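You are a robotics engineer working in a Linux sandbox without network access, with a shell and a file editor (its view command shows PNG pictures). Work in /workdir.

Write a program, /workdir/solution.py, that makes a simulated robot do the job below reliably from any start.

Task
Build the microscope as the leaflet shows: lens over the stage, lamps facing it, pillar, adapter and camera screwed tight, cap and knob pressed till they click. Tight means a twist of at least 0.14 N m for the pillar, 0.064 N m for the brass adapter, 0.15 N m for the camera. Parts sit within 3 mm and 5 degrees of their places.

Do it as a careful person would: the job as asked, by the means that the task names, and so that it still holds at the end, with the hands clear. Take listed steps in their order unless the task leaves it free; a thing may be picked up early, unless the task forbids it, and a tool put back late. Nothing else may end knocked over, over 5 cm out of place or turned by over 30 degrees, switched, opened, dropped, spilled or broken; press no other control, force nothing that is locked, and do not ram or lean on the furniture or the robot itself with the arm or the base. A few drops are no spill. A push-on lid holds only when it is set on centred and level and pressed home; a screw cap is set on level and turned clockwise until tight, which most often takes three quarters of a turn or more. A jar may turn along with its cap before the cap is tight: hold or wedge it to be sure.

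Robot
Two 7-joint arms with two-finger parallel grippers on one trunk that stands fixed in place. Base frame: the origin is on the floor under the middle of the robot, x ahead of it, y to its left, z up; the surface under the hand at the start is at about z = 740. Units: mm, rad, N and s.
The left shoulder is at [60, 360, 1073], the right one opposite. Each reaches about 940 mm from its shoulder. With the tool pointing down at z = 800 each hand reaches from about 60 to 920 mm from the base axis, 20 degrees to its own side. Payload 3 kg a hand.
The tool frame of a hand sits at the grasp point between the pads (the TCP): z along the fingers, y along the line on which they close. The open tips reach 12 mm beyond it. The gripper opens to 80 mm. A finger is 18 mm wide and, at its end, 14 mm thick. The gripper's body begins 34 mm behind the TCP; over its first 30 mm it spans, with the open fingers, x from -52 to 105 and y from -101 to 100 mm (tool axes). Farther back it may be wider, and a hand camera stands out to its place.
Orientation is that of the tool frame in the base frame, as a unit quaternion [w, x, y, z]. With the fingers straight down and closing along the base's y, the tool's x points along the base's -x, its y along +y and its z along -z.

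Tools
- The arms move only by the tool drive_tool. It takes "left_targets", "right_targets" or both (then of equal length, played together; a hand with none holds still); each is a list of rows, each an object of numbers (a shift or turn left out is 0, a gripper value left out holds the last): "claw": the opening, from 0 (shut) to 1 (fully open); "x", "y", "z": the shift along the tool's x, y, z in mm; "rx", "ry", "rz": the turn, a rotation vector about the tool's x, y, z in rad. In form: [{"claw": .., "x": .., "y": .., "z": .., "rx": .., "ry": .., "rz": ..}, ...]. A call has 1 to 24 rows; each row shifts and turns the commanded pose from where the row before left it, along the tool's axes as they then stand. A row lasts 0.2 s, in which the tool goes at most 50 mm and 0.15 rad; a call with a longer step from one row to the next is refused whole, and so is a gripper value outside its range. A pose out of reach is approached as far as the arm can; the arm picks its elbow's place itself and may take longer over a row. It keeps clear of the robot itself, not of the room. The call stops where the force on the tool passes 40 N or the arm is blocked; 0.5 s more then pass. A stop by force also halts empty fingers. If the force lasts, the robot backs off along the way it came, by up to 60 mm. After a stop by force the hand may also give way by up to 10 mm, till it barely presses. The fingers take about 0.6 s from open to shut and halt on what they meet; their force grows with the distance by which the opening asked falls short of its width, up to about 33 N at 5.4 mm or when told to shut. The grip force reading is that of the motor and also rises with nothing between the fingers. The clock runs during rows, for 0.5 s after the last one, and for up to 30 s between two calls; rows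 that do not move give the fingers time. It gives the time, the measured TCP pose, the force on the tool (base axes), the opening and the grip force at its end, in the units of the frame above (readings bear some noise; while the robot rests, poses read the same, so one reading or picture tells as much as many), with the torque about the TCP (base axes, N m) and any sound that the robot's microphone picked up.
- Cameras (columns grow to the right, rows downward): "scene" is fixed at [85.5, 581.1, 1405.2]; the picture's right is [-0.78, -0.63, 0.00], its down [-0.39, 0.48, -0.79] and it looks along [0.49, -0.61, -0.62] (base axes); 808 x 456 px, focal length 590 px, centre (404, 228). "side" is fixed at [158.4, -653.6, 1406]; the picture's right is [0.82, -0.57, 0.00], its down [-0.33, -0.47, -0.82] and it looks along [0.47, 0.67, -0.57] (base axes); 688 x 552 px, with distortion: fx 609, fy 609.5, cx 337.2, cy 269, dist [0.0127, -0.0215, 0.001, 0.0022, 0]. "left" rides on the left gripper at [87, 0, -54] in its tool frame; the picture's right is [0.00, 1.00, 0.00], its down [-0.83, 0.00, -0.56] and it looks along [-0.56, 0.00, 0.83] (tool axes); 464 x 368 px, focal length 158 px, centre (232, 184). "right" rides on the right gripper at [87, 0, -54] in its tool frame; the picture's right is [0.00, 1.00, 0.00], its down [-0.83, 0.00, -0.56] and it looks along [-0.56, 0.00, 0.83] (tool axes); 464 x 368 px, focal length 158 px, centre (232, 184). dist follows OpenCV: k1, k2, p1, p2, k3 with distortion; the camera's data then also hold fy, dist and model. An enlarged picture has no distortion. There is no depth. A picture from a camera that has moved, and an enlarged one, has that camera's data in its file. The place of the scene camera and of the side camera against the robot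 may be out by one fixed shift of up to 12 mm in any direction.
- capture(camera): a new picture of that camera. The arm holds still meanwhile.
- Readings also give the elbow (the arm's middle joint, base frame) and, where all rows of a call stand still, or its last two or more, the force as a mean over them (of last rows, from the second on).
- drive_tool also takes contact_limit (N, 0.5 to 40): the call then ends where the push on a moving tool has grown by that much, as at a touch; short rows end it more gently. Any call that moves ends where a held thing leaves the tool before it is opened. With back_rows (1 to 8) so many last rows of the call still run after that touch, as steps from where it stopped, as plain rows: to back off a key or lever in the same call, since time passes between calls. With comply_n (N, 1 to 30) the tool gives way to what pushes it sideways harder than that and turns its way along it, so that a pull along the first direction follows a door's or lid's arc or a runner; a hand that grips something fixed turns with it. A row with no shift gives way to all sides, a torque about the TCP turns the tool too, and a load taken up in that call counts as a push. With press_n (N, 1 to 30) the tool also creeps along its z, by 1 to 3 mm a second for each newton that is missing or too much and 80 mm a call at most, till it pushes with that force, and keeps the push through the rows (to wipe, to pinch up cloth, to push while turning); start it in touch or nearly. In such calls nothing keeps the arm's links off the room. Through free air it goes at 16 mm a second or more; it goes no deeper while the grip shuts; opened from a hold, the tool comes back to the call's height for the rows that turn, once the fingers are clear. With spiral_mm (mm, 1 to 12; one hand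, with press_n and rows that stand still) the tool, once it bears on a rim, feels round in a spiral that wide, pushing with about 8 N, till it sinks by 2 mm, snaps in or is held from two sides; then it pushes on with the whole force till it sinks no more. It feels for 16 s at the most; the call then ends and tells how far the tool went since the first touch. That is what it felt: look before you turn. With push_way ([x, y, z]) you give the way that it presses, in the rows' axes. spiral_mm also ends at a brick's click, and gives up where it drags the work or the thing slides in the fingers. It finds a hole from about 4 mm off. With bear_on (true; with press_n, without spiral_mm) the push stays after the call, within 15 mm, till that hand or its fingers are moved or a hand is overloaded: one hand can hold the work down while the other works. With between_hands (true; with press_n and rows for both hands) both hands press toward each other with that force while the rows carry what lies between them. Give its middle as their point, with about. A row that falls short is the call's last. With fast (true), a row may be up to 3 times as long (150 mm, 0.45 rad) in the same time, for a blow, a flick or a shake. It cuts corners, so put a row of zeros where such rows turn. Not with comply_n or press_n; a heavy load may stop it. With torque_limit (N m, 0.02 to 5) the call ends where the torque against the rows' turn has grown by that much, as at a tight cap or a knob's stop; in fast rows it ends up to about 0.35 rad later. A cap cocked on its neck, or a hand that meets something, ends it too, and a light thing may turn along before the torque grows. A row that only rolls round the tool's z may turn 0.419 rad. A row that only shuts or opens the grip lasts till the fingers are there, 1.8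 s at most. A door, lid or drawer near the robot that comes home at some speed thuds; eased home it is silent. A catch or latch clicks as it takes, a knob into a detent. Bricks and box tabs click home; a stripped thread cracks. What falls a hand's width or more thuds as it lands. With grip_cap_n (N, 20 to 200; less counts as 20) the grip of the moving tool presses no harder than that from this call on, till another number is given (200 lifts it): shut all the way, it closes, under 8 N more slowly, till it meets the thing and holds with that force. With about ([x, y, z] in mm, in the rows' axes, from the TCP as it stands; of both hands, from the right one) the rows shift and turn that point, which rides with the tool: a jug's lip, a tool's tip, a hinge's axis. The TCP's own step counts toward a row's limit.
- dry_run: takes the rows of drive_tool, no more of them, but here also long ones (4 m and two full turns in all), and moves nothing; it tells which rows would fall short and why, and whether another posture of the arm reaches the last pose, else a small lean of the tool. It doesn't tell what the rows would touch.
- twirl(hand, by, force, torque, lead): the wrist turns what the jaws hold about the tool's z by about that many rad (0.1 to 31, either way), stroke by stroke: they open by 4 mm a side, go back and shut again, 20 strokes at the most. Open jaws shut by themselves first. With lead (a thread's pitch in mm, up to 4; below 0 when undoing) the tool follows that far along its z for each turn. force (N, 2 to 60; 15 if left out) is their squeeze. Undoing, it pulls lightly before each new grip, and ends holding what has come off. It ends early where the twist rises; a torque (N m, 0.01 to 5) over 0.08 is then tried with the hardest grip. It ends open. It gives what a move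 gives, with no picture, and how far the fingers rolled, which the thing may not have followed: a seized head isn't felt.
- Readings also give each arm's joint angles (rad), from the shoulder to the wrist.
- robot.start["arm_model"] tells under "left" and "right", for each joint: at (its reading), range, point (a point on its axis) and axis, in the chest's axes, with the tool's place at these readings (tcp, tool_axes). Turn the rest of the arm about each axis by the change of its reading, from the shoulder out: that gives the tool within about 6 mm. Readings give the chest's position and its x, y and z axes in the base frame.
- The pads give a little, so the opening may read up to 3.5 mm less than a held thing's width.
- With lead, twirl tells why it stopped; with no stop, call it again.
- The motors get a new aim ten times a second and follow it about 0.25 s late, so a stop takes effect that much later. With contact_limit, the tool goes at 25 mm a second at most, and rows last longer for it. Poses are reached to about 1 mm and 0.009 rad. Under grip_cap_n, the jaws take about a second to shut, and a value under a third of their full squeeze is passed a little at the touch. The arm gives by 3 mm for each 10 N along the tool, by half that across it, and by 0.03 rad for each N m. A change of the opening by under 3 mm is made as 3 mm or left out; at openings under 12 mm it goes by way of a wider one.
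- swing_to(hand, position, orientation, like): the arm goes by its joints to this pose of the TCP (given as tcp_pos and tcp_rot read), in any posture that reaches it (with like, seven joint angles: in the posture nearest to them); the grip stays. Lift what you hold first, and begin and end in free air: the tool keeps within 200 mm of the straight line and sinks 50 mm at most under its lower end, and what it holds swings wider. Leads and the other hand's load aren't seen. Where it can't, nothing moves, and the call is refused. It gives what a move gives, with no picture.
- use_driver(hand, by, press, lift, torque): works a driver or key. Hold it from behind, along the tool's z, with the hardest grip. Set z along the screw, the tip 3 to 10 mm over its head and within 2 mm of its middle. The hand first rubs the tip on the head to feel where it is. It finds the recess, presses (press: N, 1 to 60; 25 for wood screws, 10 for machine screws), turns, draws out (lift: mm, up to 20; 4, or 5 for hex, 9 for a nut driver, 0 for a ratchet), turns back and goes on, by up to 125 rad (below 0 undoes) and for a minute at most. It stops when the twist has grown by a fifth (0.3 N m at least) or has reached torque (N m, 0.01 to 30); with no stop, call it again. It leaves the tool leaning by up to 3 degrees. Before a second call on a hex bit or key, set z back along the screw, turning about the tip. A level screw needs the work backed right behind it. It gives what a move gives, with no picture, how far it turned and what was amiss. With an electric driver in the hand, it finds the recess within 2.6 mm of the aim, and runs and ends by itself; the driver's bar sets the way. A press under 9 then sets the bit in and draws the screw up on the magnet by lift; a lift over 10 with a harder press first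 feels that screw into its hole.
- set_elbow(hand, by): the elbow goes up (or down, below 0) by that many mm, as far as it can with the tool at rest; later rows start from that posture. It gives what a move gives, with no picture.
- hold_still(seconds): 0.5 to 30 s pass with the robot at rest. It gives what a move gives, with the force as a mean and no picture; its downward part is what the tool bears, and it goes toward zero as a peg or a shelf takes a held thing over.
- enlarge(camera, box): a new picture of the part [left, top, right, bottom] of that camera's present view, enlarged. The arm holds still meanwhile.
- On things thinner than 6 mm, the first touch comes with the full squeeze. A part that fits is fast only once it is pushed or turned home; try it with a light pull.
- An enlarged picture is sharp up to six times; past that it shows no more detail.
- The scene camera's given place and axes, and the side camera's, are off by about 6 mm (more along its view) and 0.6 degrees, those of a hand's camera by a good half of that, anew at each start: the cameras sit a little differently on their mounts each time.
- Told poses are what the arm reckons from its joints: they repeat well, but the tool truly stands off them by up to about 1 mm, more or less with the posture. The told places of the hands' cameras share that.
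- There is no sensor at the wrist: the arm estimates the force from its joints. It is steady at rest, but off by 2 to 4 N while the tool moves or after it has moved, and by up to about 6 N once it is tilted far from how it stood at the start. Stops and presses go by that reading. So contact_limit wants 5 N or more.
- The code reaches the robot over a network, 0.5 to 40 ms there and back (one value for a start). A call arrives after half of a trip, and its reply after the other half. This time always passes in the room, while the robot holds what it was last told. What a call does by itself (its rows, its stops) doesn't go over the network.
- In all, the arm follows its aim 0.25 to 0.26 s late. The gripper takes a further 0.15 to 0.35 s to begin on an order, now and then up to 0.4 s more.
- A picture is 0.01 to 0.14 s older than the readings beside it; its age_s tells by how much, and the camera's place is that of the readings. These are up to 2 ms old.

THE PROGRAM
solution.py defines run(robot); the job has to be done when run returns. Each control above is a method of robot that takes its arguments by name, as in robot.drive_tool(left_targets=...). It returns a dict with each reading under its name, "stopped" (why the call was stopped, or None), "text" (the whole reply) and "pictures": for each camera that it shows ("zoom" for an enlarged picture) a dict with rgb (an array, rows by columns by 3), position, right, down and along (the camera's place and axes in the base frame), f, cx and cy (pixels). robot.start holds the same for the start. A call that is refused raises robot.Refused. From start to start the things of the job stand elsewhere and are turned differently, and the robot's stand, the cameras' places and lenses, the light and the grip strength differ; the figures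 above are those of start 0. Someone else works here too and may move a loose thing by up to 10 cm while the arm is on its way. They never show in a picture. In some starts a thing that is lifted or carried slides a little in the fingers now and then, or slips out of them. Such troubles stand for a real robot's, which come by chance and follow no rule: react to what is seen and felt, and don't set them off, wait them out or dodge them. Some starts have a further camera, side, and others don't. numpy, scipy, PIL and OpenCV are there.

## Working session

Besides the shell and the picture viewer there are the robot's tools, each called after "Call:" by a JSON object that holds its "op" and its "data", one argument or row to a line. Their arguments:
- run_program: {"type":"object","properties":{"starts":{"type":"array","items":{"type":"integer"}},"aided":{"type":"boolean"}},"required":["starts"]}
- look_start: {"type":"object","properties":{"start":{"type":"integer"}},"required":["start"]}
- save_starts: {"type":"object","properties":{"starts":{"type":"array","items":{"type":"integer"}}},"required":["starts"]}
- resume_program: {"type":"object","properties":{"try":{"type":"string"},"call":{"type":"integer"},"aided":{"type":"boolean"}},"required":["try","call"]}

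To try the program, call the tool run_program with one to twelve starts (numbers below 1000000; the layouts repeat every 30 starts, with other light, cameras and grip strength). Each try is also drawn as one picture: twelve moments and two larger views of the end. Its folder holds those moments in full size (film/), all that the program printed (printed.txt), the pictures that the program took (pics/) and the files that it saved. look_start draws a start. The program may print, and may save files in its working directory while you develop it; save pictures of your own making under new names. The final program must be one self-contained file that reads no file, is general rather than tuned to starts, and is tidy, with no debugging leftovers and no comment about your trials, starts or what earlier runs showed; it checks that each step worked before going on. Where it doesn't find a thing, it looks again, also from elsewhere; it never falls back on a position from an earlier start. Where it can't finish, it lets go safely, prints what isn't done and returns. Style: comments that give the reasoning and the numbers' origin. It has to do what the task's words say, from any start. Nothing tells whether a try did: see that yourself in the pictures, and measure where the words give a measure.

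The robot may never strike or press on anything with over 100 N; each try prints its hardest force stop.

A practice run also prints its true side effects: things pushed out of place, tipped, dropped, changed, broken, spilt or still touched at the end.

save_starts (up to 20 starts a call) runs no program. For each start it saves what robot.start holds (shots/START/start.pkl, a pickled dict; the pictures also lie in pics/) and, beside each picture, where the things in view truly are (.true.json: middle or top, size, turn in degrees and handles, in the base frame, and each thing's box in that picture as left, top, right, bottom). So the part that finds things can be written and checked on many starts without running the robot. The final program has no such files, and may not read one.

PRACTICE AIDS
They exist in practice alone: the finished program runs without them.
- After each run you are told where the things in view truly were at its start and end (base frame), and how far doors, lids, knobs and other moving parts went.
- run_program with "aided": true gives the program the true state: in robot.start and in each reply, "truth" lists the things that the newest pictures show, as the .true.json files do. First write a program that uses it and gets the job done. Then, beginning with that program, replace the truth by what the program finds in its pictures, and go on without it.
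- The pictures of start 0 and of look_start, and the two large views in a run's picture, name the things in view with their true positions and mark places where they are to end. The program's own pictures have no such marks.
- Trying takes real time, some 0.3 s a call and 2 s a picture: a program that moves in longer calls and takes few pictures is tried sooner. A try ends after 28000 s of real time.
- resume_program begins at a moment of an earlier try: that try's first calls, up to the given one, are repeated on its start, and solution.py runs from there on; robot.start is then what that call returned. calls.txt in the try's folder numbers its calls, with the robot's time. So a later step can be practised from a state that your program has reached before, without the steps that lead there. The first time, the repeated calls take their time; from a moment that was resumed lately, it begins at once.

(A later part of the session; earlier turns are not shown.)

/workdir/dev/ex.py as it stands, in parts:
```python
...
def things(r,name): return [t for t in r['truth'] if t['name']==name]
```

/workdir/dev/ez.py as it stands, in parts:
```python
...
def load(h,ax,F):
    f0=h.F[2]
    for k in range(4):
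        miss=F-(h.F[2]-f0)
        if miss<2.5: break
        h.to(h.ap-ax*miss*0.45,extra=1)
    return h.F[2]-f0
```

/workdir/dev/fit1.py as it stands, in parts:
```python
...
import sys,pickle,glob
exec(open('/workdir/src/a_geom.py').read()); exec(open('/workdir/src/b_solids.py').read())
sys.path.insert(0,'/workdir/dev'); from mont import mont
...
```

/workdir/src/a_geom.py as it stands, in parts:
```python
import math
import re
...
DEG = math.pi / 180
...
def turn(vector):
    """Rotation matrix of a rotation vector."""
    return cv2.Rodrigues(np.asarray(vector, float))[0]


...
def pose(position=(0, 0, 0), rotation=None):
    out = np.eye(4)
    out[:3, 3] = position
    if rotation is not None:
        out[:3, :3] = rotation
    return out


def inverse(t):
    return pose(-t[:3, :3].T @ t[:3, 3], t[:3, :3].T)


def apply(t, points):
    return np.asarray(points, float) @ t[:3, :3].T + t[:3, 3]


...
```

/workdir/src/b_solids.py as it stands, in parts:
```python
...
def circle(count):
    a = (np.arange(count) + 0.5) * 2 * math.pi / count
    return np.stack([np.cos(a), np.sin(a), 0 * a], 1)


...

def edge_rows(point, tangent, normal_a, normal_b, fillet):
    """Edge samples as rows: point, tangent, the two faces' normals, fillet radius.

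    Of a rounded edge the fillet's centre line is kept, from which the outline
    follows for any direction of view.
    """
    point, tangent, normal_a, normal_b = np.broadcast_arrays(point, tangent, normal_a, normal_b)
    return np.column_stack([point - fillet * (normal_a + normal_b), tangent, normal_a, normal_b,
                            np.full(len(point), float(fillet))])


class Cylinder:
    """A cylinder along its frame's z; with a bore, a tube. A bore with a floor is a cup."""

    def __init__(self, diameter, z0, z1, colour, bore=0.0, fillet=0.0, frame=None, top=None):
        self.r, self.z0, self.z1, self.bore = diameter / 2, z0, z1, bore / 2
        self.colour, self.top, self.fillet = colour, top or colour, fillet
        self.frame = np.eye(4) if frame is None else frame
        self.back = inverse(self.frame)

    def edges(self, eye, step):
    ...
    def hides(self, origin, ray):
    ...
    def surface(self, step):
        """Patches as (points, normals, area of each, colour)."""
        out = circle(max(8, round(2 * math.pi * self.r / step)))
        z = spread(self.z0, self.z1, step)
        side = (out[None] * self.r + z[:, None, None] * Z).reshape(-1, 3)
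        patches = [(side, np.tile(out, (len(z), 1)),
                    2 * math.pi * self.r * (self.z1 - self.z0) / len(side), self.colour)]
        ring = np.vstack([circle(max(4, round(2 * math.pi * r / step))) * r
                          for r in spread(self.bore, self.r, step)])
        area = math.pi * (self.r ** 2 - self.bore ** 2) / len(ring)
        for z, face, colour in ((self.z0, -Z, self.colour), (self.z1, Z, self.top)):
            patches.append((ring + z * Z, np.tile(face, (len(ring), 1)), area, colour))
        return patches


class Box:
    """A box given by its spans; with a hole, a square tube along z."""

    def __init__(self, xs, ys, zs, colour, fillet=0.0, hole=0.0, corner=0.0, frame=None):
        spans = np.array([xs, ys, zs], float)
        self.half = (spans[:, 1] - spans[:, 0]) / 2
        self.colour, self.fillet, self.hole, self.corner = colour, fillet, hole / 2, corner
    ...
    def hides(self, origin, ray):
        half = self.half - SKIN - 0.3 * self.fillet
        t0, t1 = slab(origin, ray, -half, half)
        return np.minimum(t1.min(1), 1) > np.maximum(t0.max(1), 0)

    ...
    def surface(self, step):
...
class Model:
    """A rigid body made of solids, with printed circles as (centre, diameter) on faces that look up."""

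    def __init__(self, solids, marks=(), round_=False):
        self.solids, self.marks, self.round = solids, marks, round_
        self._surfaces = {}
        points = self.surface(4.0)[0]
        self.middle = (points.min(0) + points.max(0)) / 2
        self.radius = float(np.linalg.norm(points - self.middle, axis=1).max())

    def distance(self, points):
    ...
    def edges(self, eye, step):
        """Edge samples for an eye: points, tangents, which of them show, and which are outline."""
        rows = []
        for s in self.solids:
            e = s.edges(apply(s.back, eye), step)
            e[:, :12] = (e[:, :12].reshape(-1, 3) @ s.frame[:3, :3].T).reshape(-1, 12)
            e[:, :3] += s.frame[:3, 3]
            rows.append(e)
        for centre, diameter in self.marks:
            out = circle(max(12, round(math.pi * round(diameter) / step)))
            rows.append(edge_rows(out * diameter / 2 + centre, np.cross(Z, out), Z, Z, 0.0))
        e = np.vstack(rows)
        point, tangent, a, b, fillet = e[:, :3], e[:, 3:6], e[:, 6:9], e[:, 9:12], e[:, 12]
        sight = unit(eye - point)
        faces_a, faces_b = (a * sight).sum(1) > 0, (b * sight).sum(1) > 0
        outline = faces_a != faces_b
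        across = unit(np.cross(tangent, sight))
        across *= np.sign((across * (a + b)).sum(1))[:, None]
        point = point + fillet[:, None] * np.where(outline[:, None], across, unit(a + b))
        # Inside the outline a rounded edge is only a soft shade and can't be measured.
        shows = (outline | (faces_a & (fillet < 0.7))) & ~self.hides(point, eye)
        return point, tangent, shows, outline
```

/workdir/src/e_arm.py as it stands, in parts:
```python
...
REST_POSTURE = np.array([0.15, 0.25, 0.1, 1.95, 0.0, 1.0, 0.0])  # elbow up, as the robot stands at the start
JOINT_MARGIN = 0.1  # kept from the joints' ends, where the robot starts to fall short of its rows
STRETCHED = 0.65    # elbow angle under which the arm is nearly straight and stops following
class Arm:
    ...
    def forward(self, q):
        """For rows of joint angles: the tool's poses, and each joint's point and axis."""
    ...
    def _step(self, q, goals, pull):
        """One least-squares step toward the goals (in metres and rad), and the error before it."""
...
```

View /workdir/pics/a.png

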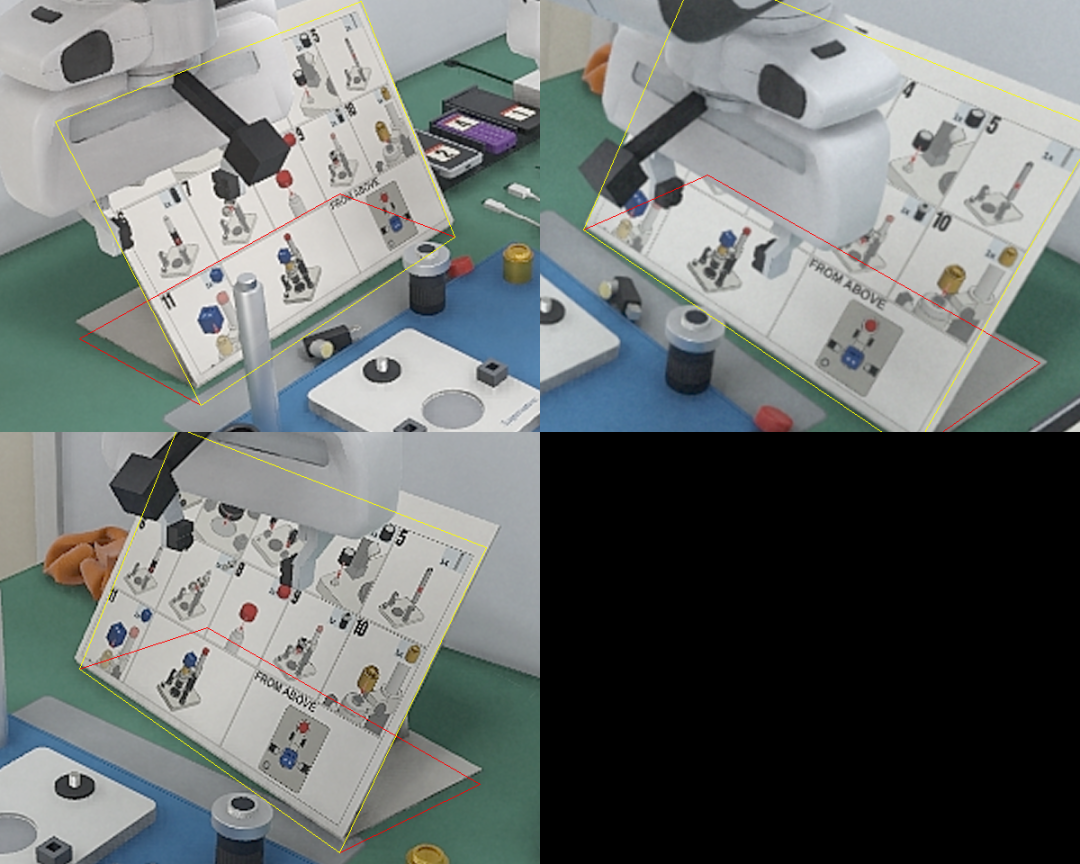

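```bash
cd /workdir && python3 - <<'E'
s=open('src/b_solids.py').read()
s=s.replace('''        return patches


class Box:''','''        return patches

    def shell(self, step):
        """Points on the surface, the rims among them."""
        out = circle(max(8, round(2 * math.pi * self.r / step)))
        return (out[None] * self.r + ticks(self.z0, self.z1, step)[:, None, None] * Z).reshape(-1, 3)


class Box:''')
s=s.replace('''        return patches


class Model:''','''        return patches

    def shell(self, step):
        """Points on the surface, the edges and corners among them."""
        grid = np.stack(np.meshgrid(*[ticks(-h, h, step) for h in self.half]), -1).reshape(-1, 3)
        return grid[self.distance(grid) > -1e-6]


class Model:''')
s=s.replace('''def edge_rows(''','''def ticks(low, high, step):
    return np.linspace(low, high, math.ceil((high - low) / step) + 1)


def edge_rows(''')
s=s.replace('''    """A rigid body made of solids, with printed circles as (centre, diameter) on faces that look up."""
''','''    """A rigid body made of solids. Marks are circles (centre, diameter) on its top or, at z = 0, its underside."""
''')
s=s.replace('''        points = self.surface(4.0)[0]
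        self.middle = (points.min(0) + points.max(0)) / 2
        self.radius = float(np.linalg.norm(points - self.middle, axis=1).max())
''','''        size = max(float(np.ptp(s.shell(100.0), axis=0).max()) for s in solids)
        self.shell = np.vstack([apply(s.frame, s.shell(max(6.0, size / 25))) for s in solids])
        self.low, self.high = self.shell.min(0), self.shell.max(0)
        self.middle = (self.low + self.high) / 2
        self.radius = float(np.linalg.norm(self.shell - self.middle, axis=1).max())
''')
s=s.replace('''            rows.append(edge_rows(out * diameter / 2 + centre, np.cross(Z, out), Z, Z, 0.0))
''','''            face = Z if centre[2] else -Z
            rows.append(edge_rows(out * diameter / 2 + centre, np.cross(Z, out), face, face, 0.0))
''')
s=s.replace('"""A cylinder along its frame\'s z; with a bore, a tube. A bore with a floor is a cup."""','"""A cylinder along its frame\'s z; with a bore, a tube."""')
s+='''

class Thing:
    """A model at a pose in the base frame; the pose is None while it is not known."""

    def __init__(self, name, model, at=None, margin=0.0):
        self.name, self.model, self.pose, self.margin = name, model, at, margin

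    @property
    def middle(self):
        return apply(self.pose, self.model.middle)

    def distance(self, points, horizon):
        """Distance of each point less the thing's margin; exact only up to the horizon."""
        local = apply(inverse(self.pose), points)
        out = np.maximum(self.model.low - local, local - self.model.high).max(-1)
        near = out < horizon
        if near.any():
            out[near] = self.model.distance(local[near])
        return out - self.margin


def hidden(points, eye, things):
    """Which points are out of the eye's sight behind any of the things."""
    out = np.zeros(len(points), bool)
    ray = points - eye
    for thing in things:
        share = np.clip(ray @ (thing.middle - eye) / (ray * ray).sum(1), 0, 1)
        near = ~out & (np.linalg.norm(eye + share[:, None] * ray - thing.middle, axis=1) < thing.model.radius + 1)
        if near.any():
            back = inverse(thing.pose)
            out[near] = thing.model.hides(apply(back, points[near]), apply(back, eye))
    return out
'''
open('src/b_solids.py','w').write(s)
E
cat > src/c_parts.py <<'E'
# ----------------------------------------------------------------------------
# The kit, the bench and the hand. Sizes were measured in enlarged pictures from
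# the hand cameras. A part's origin is the middle of its underside, z its axis
# as it is built in. The foot's origin is the middle of the stage on its top
# face, with x toward the pillar.
# ----------------------------------------------------------------------------

BLACK, LIGHT, RED, GOLD, BLUE, BOARD, MAT = range(7)  # LIGHT is white, grey and bare metal alike

BOARD_TOP, TABLE_TOP = -16.0, -24.0  # in the foot's frame
PILLAR_X, SOCKET_Y, SHAFT = 90.0, 60.0, (-48.5, 54.0)
RING_TOP = 15.5  # of the focus arm's big ring, on which the lens hangs by its collar
ACROSS = turn(X * 90 * DEG)

FOOT = Model(
    [Box((-67, 123), (-75, 75), (-16, 0), LIGHT, fillet=1.0, corner=10),
     Cylinder(37.7, 0, 4, BLACK, fillet=0.5, frame=pose((PILLAR_X, 0, 0))),
     Cylinder(10, 3, 15.6, LIGHT, fillet=0.8, frame=pose((PILLAR_X, 0, 0))),
     Cylinder(5.9, 0, 11, LIGHT, fillet=1.0, frame=pose((*SHAFT, 0)))]
    + [Box((-11, 11), (y - 11, y + 11), (0, 15), BLACK, fillet=0.4, hole=10.8) for y in (SOCKET_Y, -SOCKET_Y)],
    marks=[((0, 0, 0.01), 59)])
# The work board with the two lamp holders, the sleeve's peg, the knob's pin and the disc's pedestal.
WORK_BOARD = Model(
    [Box((-137, 163), (-310, 310), (TABLE_TOP, BOARD_TOP), BOARD),
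     Cylinder(25, BOARD_TOP, BOARD_TOP + 11, BOARD, frame=pose((113, 215, 0))),
     Cylinder(7, BOARD_TOP, BOARD_TOP + 10, BOARD, frame=pose((-100, 240, 0))),
     Cylinder(40, BOARD_TOP, BOARD_TOP + 8, BOARD, frame=pose((-87, 140, 0)))]
    + [Box((-98, -76), (y - 11, y + 11), (BOARD_TOP, BOARD_TOP + 15), BOARD) for y in (-135, -215)])
TABLE = Model([Box((-200, 800), (-1100, 1100), (TABLE_TOP - 40, TABLE_TOP), MAT)])
# An A3 sheet that leans back; its origin is the middle of its lower edge.
LEAFLET = Model([Box((0, 3), (-210, 210), (0, 297), LIGHT, frame=pose((0, 0, 2), turn(Y * 27 * DEG)))])

DISC = Model([Cylinder(58, 0, 11, BLACK, fillet=0.8)], [((0, 0, 11), 50), ((0, 0, 11), 28)], round_=True)
KNOB = Model([Cylinder(21.7, 0, 16.8, BLACK, fillet=0.8), Cylinder(16, 16.6, 17, LIGHT)], round_=True)
PILLAR = Model([Cylinder(25, 0, 170, LIGHT, fillet=1.0), Cylinder(16, 169, 178, LIGHT, fillet=1.0)], round_=True)
SLEEVE = Model([Cylinder(36, 0, 70, BLACK, bore=25.9, fillet=0.5)], round_=True)
CAP = Model([Cylinder(30, 0, 14, RED, fillet=1.6)], [((0, 0, 0), 16.4)], round_=True)
LENS = Model([Cylinder(39.8, 0, 55, BLACK, fillet=0.8), Cylinder(50, 55, 67, LIGHT, fillet=0.6),
              Cylinder(25, 67, 73, LIGHT), Cylinder(20, 72.7, 73.1, BLACK)], round_=True)
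ADAPTER = Model([Cylinder(34, 0, 30, GOLD, fillet=0.8), Cylinder(25, 30, 36, GOLD)],
                [((0, 0, 36), 18), ((0, 0, 0), 25.5)], round_=True)
CAMERA = Model([Box((-22, 22), (-22, 22), (10, 46), BLUE, fillet=2.5), Cylinder(34, 0, 10, BLACK, fillet=0.5)],
               [((8, -8, 46), 6.8), ((-8, -8, 46), 6.8), ((10.3, 9.6, 46), 7.1)])
# The lamp's head looks along its x and down.
LAMP = Model([Box((-8.75, 8.75), (-8.75, 8.75), (13.5, 61), BLACK, fillet=1.5),
              Box((-4.9, 4.9), (-4.9, 4.9), (0, 13.5), LIGHT),
              Cylinder(17, -19, 0, LIGHT, fillet=0.3, frame=pose((19.6, 0, 42.3), turn(Y * 124.6 * DEG)))])
# The focus arm's origin is under its collar; the big ring lies toward -x.
FOCUS_ARM = Model([Cylinder(42, 0, 33.5, LIGHT, bore=26, fillet=0.6),
                   Cylinder(56, 0, RING_TOP, LIGHT, bore=41, fillet=0.6, frame=pose((-PILLAR_X, 0, 0))),
                   Box((-47.5, -15), (-13, 13), (0, 30), LIGHT, fillet=1.5),
                   Box((-67, -40), (-13, 13), (0, 14), LIGHT, fillet=0.5),
                   Cylinder(21.5, -26, 26, BLACK, fillet=0.6, frame=pose((-36, 0, 16), ACROSS))])

FULL_OPENING = 80.0
TIP = 12.0  # how far the fingers reach beyond the TCP
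EYE = np.array([87.0, 0.0, -54.0])  # the hand camera in the tool frame


@functools.lru_cache(maxsize=None)
def hand_shape(opening):
    """The hand in the tool frame: its model, and points on it, each with the room that it wants around it.

    The pads are known exactly and have to go close to things; the farther back a piece, the rougher its shape.
    """
    def fingers(xs, inner, outer, zs):
        return [Box(xs, sorted((side * (opening / 2 + inner), side * (opening / 2 + outer))), zs, LIGHT)
                for side in (1, -1)]

    stalk = pose((30, 0, -95), turn(Y * 65 * DEG))
    pieces = [(fingers((-9, 9), 0, 14, (-7, TIP)), 4.5, 0.0),
              (fingers((-10, 10), 1, 18, (-22, -7)) + fingers((-10.5, 10.5), 3, 21, (-34, -22)), 8, 0.5),
              ([Box((-18, 18), (-102, 102), (-112, -34), LIGHT), Box((-52, -18), (-16, 16), (-82, -45), LIGHT),
                Box((75, 112), (-12, 12), (-83, -50), BLACK), Cylinder(18, 0, 56, BLACK, frame=stalk)], 13, 3.0),
              ([Cylinder(62, -112, -92, LIGHT), Cylinder(90, -200, -107, LIGHT),
                Box((-35, 35), (-92, 0), (-158, -112), LIGHT), Box((-12, 12), (0, 105), (-127, -112), LIGHT)], 20, 6.0)]
    shells = [(apply(s.frame, s.shell(step)), room) for solids, step, room in pieces for s in solids]
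    return (Model([s for solids, _, _ in pieces for s in solids]), np.vstack([p for p, _ in shells]),
            np.concatenate([np.full(len(p), room) for p, room in shells]))


def tool_axes(yaw, tilt=0.0):
    """Fingers down. At yaw 0 they close along y with the camera on the robot's side; tilt lowers the camera."""
    return turn(Z * yaw) @ np.diag([-1.0, 1.0, -1.0]) @ turn(-Y * tilt)
E
sed -i 's/^import math$/import functools\nimport heapq\nimport itertools\nimport math/' src/a_geom.py
python3 - <<'E'
s=open('/workdir/src/e_arm.py').read()
s+='''
    def solve(self, goals):
        """For each goal a list of postures that reach it, the most relaxed first."""
        rolls = (0.0, 1.3, -1.3)  # of the forearm: tools that point sideways need it turned
        goals = np.repeat(np.asarray(goals), len(rolls), 0)
        q = np.tile(REST_POSTURE, (len(goals), 1))
        q[:, 4] = np.tile(rolls, len(goals) // len(rolls))
        tools, _, axes = self.forward(q)
        swung = np.cross(tools[:, :3, 0], goals[:, :3, 0]) + np.cross(tools[:, :3, 1], goals[:, :3, 1])
        kept = (tools[:, :3, :2] * goals[:, :3, :2]).sum((1, 2))
        q[:, 6] += np.arctan2((swung * axes[:, 6]).sum(1), kept)
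        for i in range(26):
            pull = (REST_POSTURE - q) * EASE * (0.25 if i < 20 else 0)
            step, error = self._step(q, goals, pull)
            q += step
            q[:, :6] = np.clip(q[:, :6], self.low[:6], self.high[:6])
        q[:, 6] = (q[:, 6] - self.low[6]) % (2 * math.pi) + self.low[6]
        good = (error < 2e-3) & (q[:, 6] < self.high[6])
        out = []
        for rows, fits in zip(q.reshape(-1, len(rolls), 7), good.reshape(-1, len(rolls))):
            rows = sorted(rows[fits], key=self.strain)
            out.append([r for i, r in enumerate(rows) if all(np.abs(r - o).max() > 0.2 for o in rows[:i])])
        return out

    def strain(self, q):
        """Grows with the distance from the rest posture and toward the joints' ends."""
        room = np.minimum(q - self.low, self.high - q)
        return float(0.1 * (EASE * (q - REST_POSTURE) ** 2).sum() + (np.maximum(0.35 - room, 0) / 0.35).sum())

    def follow(self, q, goals):
        """The postures in which the robot passes the poses by rows (it moves its joints least), or None."""
        out = []
        for goal in goals:
            for _ in range(12):
                step, error = self._step(q[None], goal[None], np.zeros((1, 7)))
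                if error[0] < 1e-3:
                    break
                q = np.clip(q + step[0], self.low - JOINT_MARGIN / 2, self.high + JOINT_MARGIN / 2)
            else:
                return None
            out.append(q)
        return np.array(out)

    def links(self, q):
        """Balls that cover the arm from the middle of the upper arm to the wrist: centres for each row, and radii."""
        _, points, _ = self.forward(q)
        shoulder, elbow, wrist, flange = points[:, 0], points[:, 3], points[:, 4], points[:, 6]
        centres = ([shoulder + s * (elbow - shoulder) for s in (0.5, 0.75)]
                   + [elbow + s * (wrist - elbow) for s in (0, 0.2, 0.4, 0.6, 0.8, 1)] + [flange])
        return np.stack(centres, 1), np.array([80, 80, 85, 80, 80, 85, 90, 85, 65.0])
'''
s=s.replace("JOINT_MARGIN = 0.1","EASE = np.array([0.5, 0.3, 1.0, 0.1, 0.3, 0.3, 0.0])  # how much each joint is wanted near that posture\nJOINT_MARGIN = 0.1")
open('/workdir/src/e_arm.py','w').write(s)
E
cat > dev/load.py <<'E'
import glob,sys,time,pickle
for _f in sorted(glob.glob('/workdir/src/*.py')): exec(compile(open(_f).read(),_f,'exec'))
np.set_printoptions(precision=2,suppress=True,linewidth=200)
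E
python3 - <<'E'
exec(open('/workdir/dev/load.py').read())
s=pickle.load(open('shots/0/start.pkl','rb')); chest=pose(s['chest position'],np.transpose(s['chest axes']))
print(len(hand_shape(40)[1]),[len(m.shell) for m in (DISC,PILLAR,LAMP,FOCUS_ARM,LENS,CAMERA)])
for side,sg in (('left',1),('right',-1)):
    arm=Arm(s['arm_model'][side],chest)
    G=[pose((600,0,800),tool_axes(a*DEG)) for a in (0,90,-90,180,135,-135)]+[pose((750,sg*250,810),tool_axes(-sg*90*DEG,t*DEG)) for t in (45,72)]+[pose((750,sg*250,810),tool_axes(sg*90*DEG,-72*DEG))]
    t=time.time(); R=arm.solve(G); print(time.time()-t)
    for g,r in zip(G,R): print(g[:3,2],g[:3,0],[(q,round(arm.strain(q),2)) for q in r[:2]])
E
```

```text
1120 [90, 336, 195, 664, 355, 376]
0.01265716552734375
[ 0.  0. -1.] [-1.  0.  0.] [(array([ 0.43,  0.7 ,  0.17,  1.81, -0.18,  0.65,  0.7 ]), 0.02)]
[ 0.  0. -1.] [-0. -1.  0.] []
[ 0.  0. -1.] [-0.  1.  0.] [(array([ 0.43,  0.7 ,  0.17,  1.81, -0.18,  0.65, -0.87]), 0.02)]
[ 0.  0. -1.] [ 1. -0.  0.] [(array([ 0.43,  0.7 ,  0.17,  1.81, -0.18,  0.65, -2.44]), 0.02)]
[ 0.  0. -1.] [ 0.71 -0.71  0.  ] [(array([ 0.41,  0.7 ,  0.19,  1.81, -0.2 ,  0.65, -3.22]), 0.07)]
[ 0.  0. -1.] [0.71 0.71 0.  ] [(array([ 0.43,  0.7 ,  0.17,  1.81, -0.18,  0.65, -1.66]), 0.02)]
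[ 0.   -0.71 -0.71] [-0.    0.71 -0.71] [(array([-0.14,  0.88,  0.18,  1.52,  0.82,  0.96, -2.15]), 0.04)]
[ 0.   -0.95 -0.31] [-0.    0.31 -0.95] [(array([-0.27,  1.05,  0.24,  1.38,  1.1 ,  1.3 , -2.36]), 0.07), (array([-0.49,  1.13,  0.55,  1.4 ,  0.83,  1.15, -2.27]), 0.09)]
[-0.   -0.95 -0.31] [-0.   -0.31  0.95] [(array([-0.27,  1.05,  0.24,  1.38,  1.1 ,  1.3 ,  0.78]), 0.07), (array([-0.49,  1.13,  0.55,  1.4 ,  0.83,  1.15,  0.87]), 0.09)]
0.01187443733215332
[ 0.  0. -1.] [-1.  0.  0.] [(array([ 0.43,  0.7 ,  0.17,  1.81, -0.18,  0.65,  0.7 ]), 0.02)]
[ 0.  0. -1.] [-0. -1.  0.] [(array([ 0.43,  0.7 ,  0.17,  1.81, -0.18,  0.65, -0.87]), 0.02)]
[ 0.  0. -1.] [-0.  1.  0.] []
[ 0.  0. -1.] [ 1. -0.  0.] [(array([ 0.43,  0.7 ,  0.17,  1.81, -0.18,  0.65, -2.44]), 0.02)]
[ 0.  0. -1.] [ 0.71 -0.71  0.  ] [(array([ 0.43,  0.7 ,  0.17,  1.81, -0.18,  0.65, -1.66]), 0.02)]
[ 0.  0. -1.] [0.71 0.71 0.  ] [(array([ 0.41,  0.7 ,  0.19,  1.81, -0.2 ,  0.65, -3.21]), 0.06)]
[ 0.    0.71 -0.71] [-0.   -0.71 -0.71] [(array([-0.14,  0.87,  0.18,  1.53,  0.83,  0.96, -2.15]), 0.04)]
[ 0.    0.95 -0.31] [-0.   -0.31 -0.95] [(array([-0.27,  1.05,  0.24,  1.38,  1.1 ,  1.29, -2.36]), 0.07), (array([-0.49,  1.13,  0.55,  1.4 ,  0.83,  1.15, -2.27]), 0.09)]
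[-0.    0.95 -0.31] [-0.    0.31  0.95] [(array([-0.27,  1.05,  0.24,  1.38,  1.1 ,  1.29,  0.78]), 0.07), (array([-0.49,  1.13,  0.55,  1.4 ,  0.83,  1.15,  0.87]), 0.09)]
```

```bash
cd /workdir; ls; ls src dev; wc -l src/*.py dev/*.py; cat src/a_geom.py src/b_solids.py
```

```text
dev
pics
runs
shots
solution.py
src
start0
dev:
__pycache__
cal15r.npy
ex.py
ey.py
ez.py
fit0.py
fit1.py
k1.py
ll.sh
load.py
m1.py
m2.py
m3.py
m4.py
m5.py
mont.py
tr.py

src:
a_geom.py
b_solids.py
c_parts.py
e_arm.py
   77 src/a_geom.py
  251 src/b_solids.py
   84 src/c_parts.py
   93 src/e_arm.py
   73 dev/ex.py
   47 dev/ey.py
   42 dev/ez.py
   68 dev/fit0.py
   68 dev/fit1.py
   23 dev/k1.py
    3 dev/load.py
   14 dev/m1.py
   30 dev/m2.py
   12 dev/m3.py
   33 dev/m4.py
   33 dev/m5.py
   32 dev/mont.py
    9 dev/tr.py
  992 total
import functools
import heapq
import itertools
import math
import re

import cv2
import numpy as np
from scipy.spatial.transform import Rotation

# ----------------------------------------------------------------------------
# Geometry. Poses are 4 x 4 matrices; lengths are mm, angles rad unless named.
# ----------------------------------------------------------------------------

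X, Y, Z = np.eye(3)
DEG = math.pi / 180


def unit(v):
    v = np.asarray(v, float)
    return v / np.maximum(np.linalg.norm(v, axis=-1, keepdims=True), 1e-12)


def turn(vector):
    """Rotation matrix of a rotation vector."""
    return cv2.Rodrigues(np.asarray(vector, float))[0]


def turn_vector(matrix):
    return Rotation.from_matrix(matrix).as_rotvec()


def pose(position=(0, 0, 0), rotation=None):
    out = np.eye(4)
    out[:3, 3] = position
    if rotation is not None:
        out[:3, :3] = rotation
    return out


def inverse(t):
    return pose(-t[:3, :3].T @ t[:3, 3], t[:3, :3].T)


def apply(t, points):
    return np.asarray(points, float) @ t[:3, :3].T + t[:3, 3]


def shifted(t, shift):
    """The pose moved by a vector given in the base's axes."""
    return pose(t[:3, 3] + shift, t[:3, :3])


def angle_between(a, b):
    return math.acos(float(np.clip(unit(a) @ unit(b), -1, 1)))


def shortest_turn(a, b):
    """The least rotation that takes direction a to direction b."""
    axis = np.cross(a, b)
    if np.linalg.norm(axis) < 1e-9:
        axis = np.cross(a, X if abs(unit(a)[0]) < 0.9 else Y)
    return turn(unit(axis) * angle_between(a, b))


def wrap(angle, period=2 * math.pi):
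    return (angle + period / 2) % period - period / 2


def heading(v):
    return math.atan2(v[1], v[0])


def pose_gap(a, b):
    """Distance and angle between two poses."""
    return (float(np.linalg.norm(a[:3, 3] - b[:3, 3])),
            float(np.linalg.norm(turn_vector(a[:3, :3].T @ b[:3, :3]))))
# ----------------------------------------------------------------------------
# Solids. One description of each part serves the picture search (coloured
# surface points), the fine fit (edges) and the clearance checks (distance).
# ----------------------------------------------------------------------------

SKIN = 0.25  # solids are shrunk by this for sight lines, so that they don't hide their own edges


def slab(origin, ray, low, high):
    """Stretch of each ray (0 at the origin, 1 at its end) between two parallel planes."""
    ray = np.where(np.abs(ray) < 1e-9, 1e-9, ray)
    a, b = (low - origin) / ray, (high - origin) / ray
    return np.minimum(a, b), np.maximum(a, b)


def circle(count):
    a = (np.arange(count) + 0.5) * 2 * math.pi / count
    return np.stack([np.cos(a), np.sin(a), 0 * a], 1)


def spread(low, high, step):
    count = max(1, round((high - low) / step))
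    return low + (np.arange(count) + 0.5) * (high - low) / count


def ticks(low, high, step):
    return np.linspace(low, high, math.ceil((high - low) / step) + 1)


def edge_rows(point, tangent, normal_a, normal_b, fillet):
    """Edge samples as rows: point, tangent, the two faces' normals, fillet radius.

    Of a rounded edge the fillet's centre line is kept, from which the outline
    follows for any direction of view.
    """
    point, tangent, normal_a, normal_b = np.broadcast_arrays(point, tangent, normal_a, normal_b)
    return np.column_stack([point - fillet * (normal_a + normal_b), tangent, normal_a, normal_b,
                            np.full(len(point), float(fillet))])


class Cylinder:
    """A cylinder along its frame's z; with a bore, a tube."""

    def __init__(self, diameter, z0, z1, colour, bore=0.0, fillet=0.0, frame=None, top=None):
        self.r, self.z0, self.z1, self.bore = diameter / 2, z0, z1, bore / 2
        self.colour, self.top, self.fillet = colour, top or colour, fillet
        self.frame = np.eye(4) if frame is None else frame
        self.back = inverse(self.frame)

    def edges(self, eye, step):
        rows = []
        for radius, side, fillet in ((self.r, 1, self.fillet), (self.bore, -1, 0.0)):
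            if radius:
                out = circle(max(16, round(2 * math.pi * round(radius) / step)))
                for z, face in ((self.z0, -Z), (self.z1, Z)):
                    rows.append(edge_rows(out * radius + z * Z, np.cross(Z, out), side * out, face, fillet))
        reach = math.hypot(eye[0], eye[1])
        if reach > self.r * 1.05:
            z = spread(0, 1, step / max(1, round(self.z1 - self.z0)))
            z = self.z0 + self.fillet + z * (self.z1 - self.z0 - 2 * self.fillet)
            for side in (1, -1):
                a = heading(eye) + side * math.acos(self.r / reach)
                out = np.array([math.cos(a), math.sin(a), 0])
                lean = 0.01 * unit([eye[0], eye[1], 0])
                rows.append(edge_rows(out * self.r + z[:, None] * Z, Z, out + lean, out - lean, 0.0))
        return np.vstack(rows)

    def hides(self, origin, ray):
        t0, t1 = slab(origin[:, 2], ray[:, 2], self.z0 + SKIN, self.z1 - SKIN)
        o, d = origin[:, :2], ray[:, :2]
        a = np.maximum((d * d).sum(1), 1e-9)
        b = (o * d).sum(1) / a
        radius = self.r - SKIN - 0.3 * self.fillet
        root = b * b - ((o * o).sum(1) - radius ** 2) / a
        half = np.sqrt(np.maximum(root, 0))
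        t0 = np.maximum(np.maximum(t0, -b - half), 0)
        t1 = np.minimum(np.minimum(t1, -b + half), 1)
        hit = (root > 0) & (t1 > t0)
        if self.bore:
            widest = np.maximum(np.linalg.norm(o + t0[:, None] * d, axis=1),
                                np.linalg.norm(o + t1[:, None] * d, axis=1))
            hit &= widest > self.bore + SKIN
        return hit

    def distance(self, p):
        radial = np.hypot(p[..., 0], p[..., 1])
        a = np.maximum(radial - self.r, self.bore - radial) if self.bore else radial - self.r
        b = np.maximum(self.z0 - p[..., 2], p[..., 2] - self.z1)
        return np.hypot(np.maximum(a, 0), np.maximum(b, 0)) + np.minimum(np.maximum(a, b), 0)

    def surface(self, step):
        """Patches as (points, normals, area of each, colour)."""
        out = circle(max(8, round(2 * math.pi * self.r / step)))
        z = spread(self.z0, self.z1, step)
        side = (out[None] * self.r + z[:, None, None] * Z).reshape(-1, 3)
        patches = [(side, np.tile(out, (len(z), 1)),
                    2 * math.pi * self.r * (self.z1 - self.z0) / len(side), self.colour)]
        ring = np.vstack([circle(max(4, round(2 * math.pi * r / step))) * r
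                          for r in spread(self.bore, self.r, step)])
        area = math.pi * (self.r ** 2 - self.bore ** 2) / len(ring)
        for z, face, colour in ((self.z0, -Z, self.colour), (self.z1, Z, self.top)):
            patches.append((ring + z * Z, np.tile(face, (len(ring), 1)), area, colour))
        return patches

    def shell(self, step):
        """Points on the surface, the rims among them."""
        out = circle(max(8, round(2 * math.pi * self.r / step)))
        return (out[None] * self.r + ticks(self.z0, self.z1, step)[:, None, None] * Z).reshape(-1, 3)


class Box:
    """A box given by its spans; with a hole, a square tube along z."""

    def __init__(self, xs, ys, zs, colour, fillet=0.0, hole=0.0, corner=0.0, frame=None):
        spans = np.array([xs, ys, zs], float)
        self.half = (spans[:, 1] - spans[:, 0]) / 2
        self.colour, self.fillet, self.hole, self.corner = colour, fillet, hole / 2, corner
        self.frame = (np.eye(4) if frame is None else frame) @ pose(spans.mean(1))
        self.back = inverse(self.frame)

    def edges(self, eye, step):
        rows, axes = [], np.eye(3)
        for k in range(3):
            if k == 2 and self.corner:
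                continue
            i, j = (k + 1) % 3, (k + 2) % 3
            length = self.half[k] - max(self.fillet, self.corner)
            along = spread(-1, 1, step / max(1, round(length)))[:, None] * length * axes[k]
            for a in (axes[i], -axes[i]):
                for b in (axes[j], -axes[j]):
                    rows.append(edge_rows(along + (a + b) * self.half, axes[k], a, b, self.fillet))
        if self.hole:
            for out in (X, Y, -X, -Y):
                along = spread(-0.8, 0.8, 0.4)[:, None] * self.hole * np.cross(Z, out)
                rows.append(edge_rows(along + out * self.hole + self.half[2] * Z, np.cross(Z, out), -out, Z, 0.0))
        return np.vstack(rows)

    def hides(self, origin, ray):
        half = self.half - SKIN - 0.3 * self.fillet
        t0, t1 = slab(origin, ray, -half, half)
        return np.minimum(t1.min(1), 1) > np.maximum(t0.max(1), 0)

    def distance(self, p):
        d = np.abs(p) - self.half
        return np.linalg.norm(np.maximum(d, 0), axis=-1) + np.minimum(d.max(-1), 0)

    def surface(self, step):
        patches, axes = [], np.eye(3)
        for k in range(3):
            i, j = (k + 1) % 3, (k + 2) % 3
            grid = (spread(-self.half[i], self.half[i], step)[:, None, None] * axes[i]
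                    + spread(-self.half[j], self.half[j], step)[None, :, None] * axes[j]).reshape(-1, 3)
            area = 4 * self.half[i] * self.half[j] / len(grid)
            for face in (axes[k], -axes[k]):
                patches.append((grid + face * self.half, np.tile(face, (len(grid), 1)), area, self.colour))
        return patches

    def shell(self, step):
        """Points on the surface, the edges and corners among them."""
        grid = np.stack(np.meshgrid(*[ticks(-h, h, step) for h in self.half]), -1).reshape(-1, 3)
        return grid[self.distance(grid) > -1e-6]


class Model:
    """A rigid body made of solids. Marks are circles (centre, diameter) on its top or, at z = 0, its underside."""

    def __init__(self, solids, marks=(), round_=False):
        self.solids, self.marks, self.round = solids, marks, round_
        self._surfaces = {}
        size = max(float(np.ptp(s.shell(100.0), axis=0).max()) for s in solids)
        self.shell = np.vstack([apply(s.frame, s.shell(max(6.0, size / 25))) for s in solids])
        self.low, self.high = self.shell.min(0), self.shell.max(0)
        self.middle = (self.low + self.high) / 2
        self.radius = float(np.linalg.norm(self.shell - self.middle, axis=1).max())

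    def distance(self, points):
        return np.min([s.distance(apply(s.back, points)) for s in self.solids], axis=0)

    def hides(self, points, eye):
        hidden = np.zeros(len(points), bool)
        for s in self.solids:
            origin = apply(s.back, points)
            hidden |= s.hides(origin, apply(s.back, eye) - origin)
        return hidden

    def surface(self, step):
        """Outer surface as points, normals, areas and colours."""
        if step not in self._surfaces:
            patches = [(apply(s.frame, p), n @ s.frame[:3, :3].T, np.full(len(p), a), np.full(len(p), c))
                       for s in self.solids for p, n, a, c in s.surface(step)]
            columns = [np.concatenate(column) for column in zip(*patches)]
            outer = self.distance(columns[0] + 0.3 * columns[1]) > 0.1
            self._surfaces[step] = [column[outer] for column in columns]
        return self._surfaces[step]

    def edges(self, eye, step):
        """Edge samples for an eye: points, tangents, which of them show, and which are outline."""
        rows = []
        for s in self.solids:
            e = s.edges(apply(s.back, eye), step)
            e[:, :12] = (e[:, :12].reshape(-1, 3) @ s.frame[:3, :3].T).reshape(-1, 12)
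            e[:, :3] += s.frame[:3, 3]
            rows.append(e)
        for centre, diameter in self.marks:
            out = circle(max(12, round(math.pi * round(diameter) / step)))
            face = Z if centre[2] else -Z
            rows.append(edge_rows(out * diameter / 2 + centre, np.cross(Z, out), face, face, 0.0))
        e = np.vstack(rows)
        point, tangent, a, b, fillet = e[:, :3], e[:, 3:6], e[:, 6:9], e[:, 9:12], e[:, 12]
        sight = unit(eye - point)
        faces_a, faces_b = (a * sight).sum(1) > 0, (b * sight).sum(1) > 0
        outline = faces_a != faces_b
        across = unit(np.cross(tangent, sight))
        across *= np.sign((across * (a + b)).sum(1))[:, None]
        point = point + fillet[:, None] * np.where(outline[:, None], across, unit(a + b))
        # Inside the outline a rounded edge is only a soft shade and can't be measured.
        shows = (outline | (faces_a & (fillet < 0.7))) & ~self.hides(point, eye)
        return point, tangent, shows, outline


class Thing:
    """A model at a pose in the base frame; the pose is None while it is not known."""

    def __init__(self, name, model, at=None, margin=0.0):
        self.name, self.model, self.pose, self.margin = name, model, at, margin

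    @property
    def middle(self):
        return apply(self.pose, self.model.middle)

    def distance(self, points, horizon):
        """Distance of each point less the thing's margin; exact only up to the horizon."""
        local = apply(inverse(self.pose), points)
        out = np.maximum(self.model.low - local, local - self.model.high).max(-1)
        near = out < horizon
        if near.any():
            out[near] = self.model.distance(local[near])
        return out - self.margin


def hidden(points, eye, things):
    """Which points are out of the eye's sight behind any of the things."""
    out = np.zeros(len(points), bool)
    ray = points - eye
    for thing in things:
        share = np.clip(ray @ (thing.middle - eye) / (ray * ray).sum(1), 0, 1)
        near = ~out & (np.linalg.norm(eye + share[:, None] * ray - thing.middle, axis=1) < thing.model.radius + 1)
        if near.any():
            back = inverse(thing.pose)
            out[near] = thing.model.hides(apply(back, points[near]), apply(back, eye))
    return out
```

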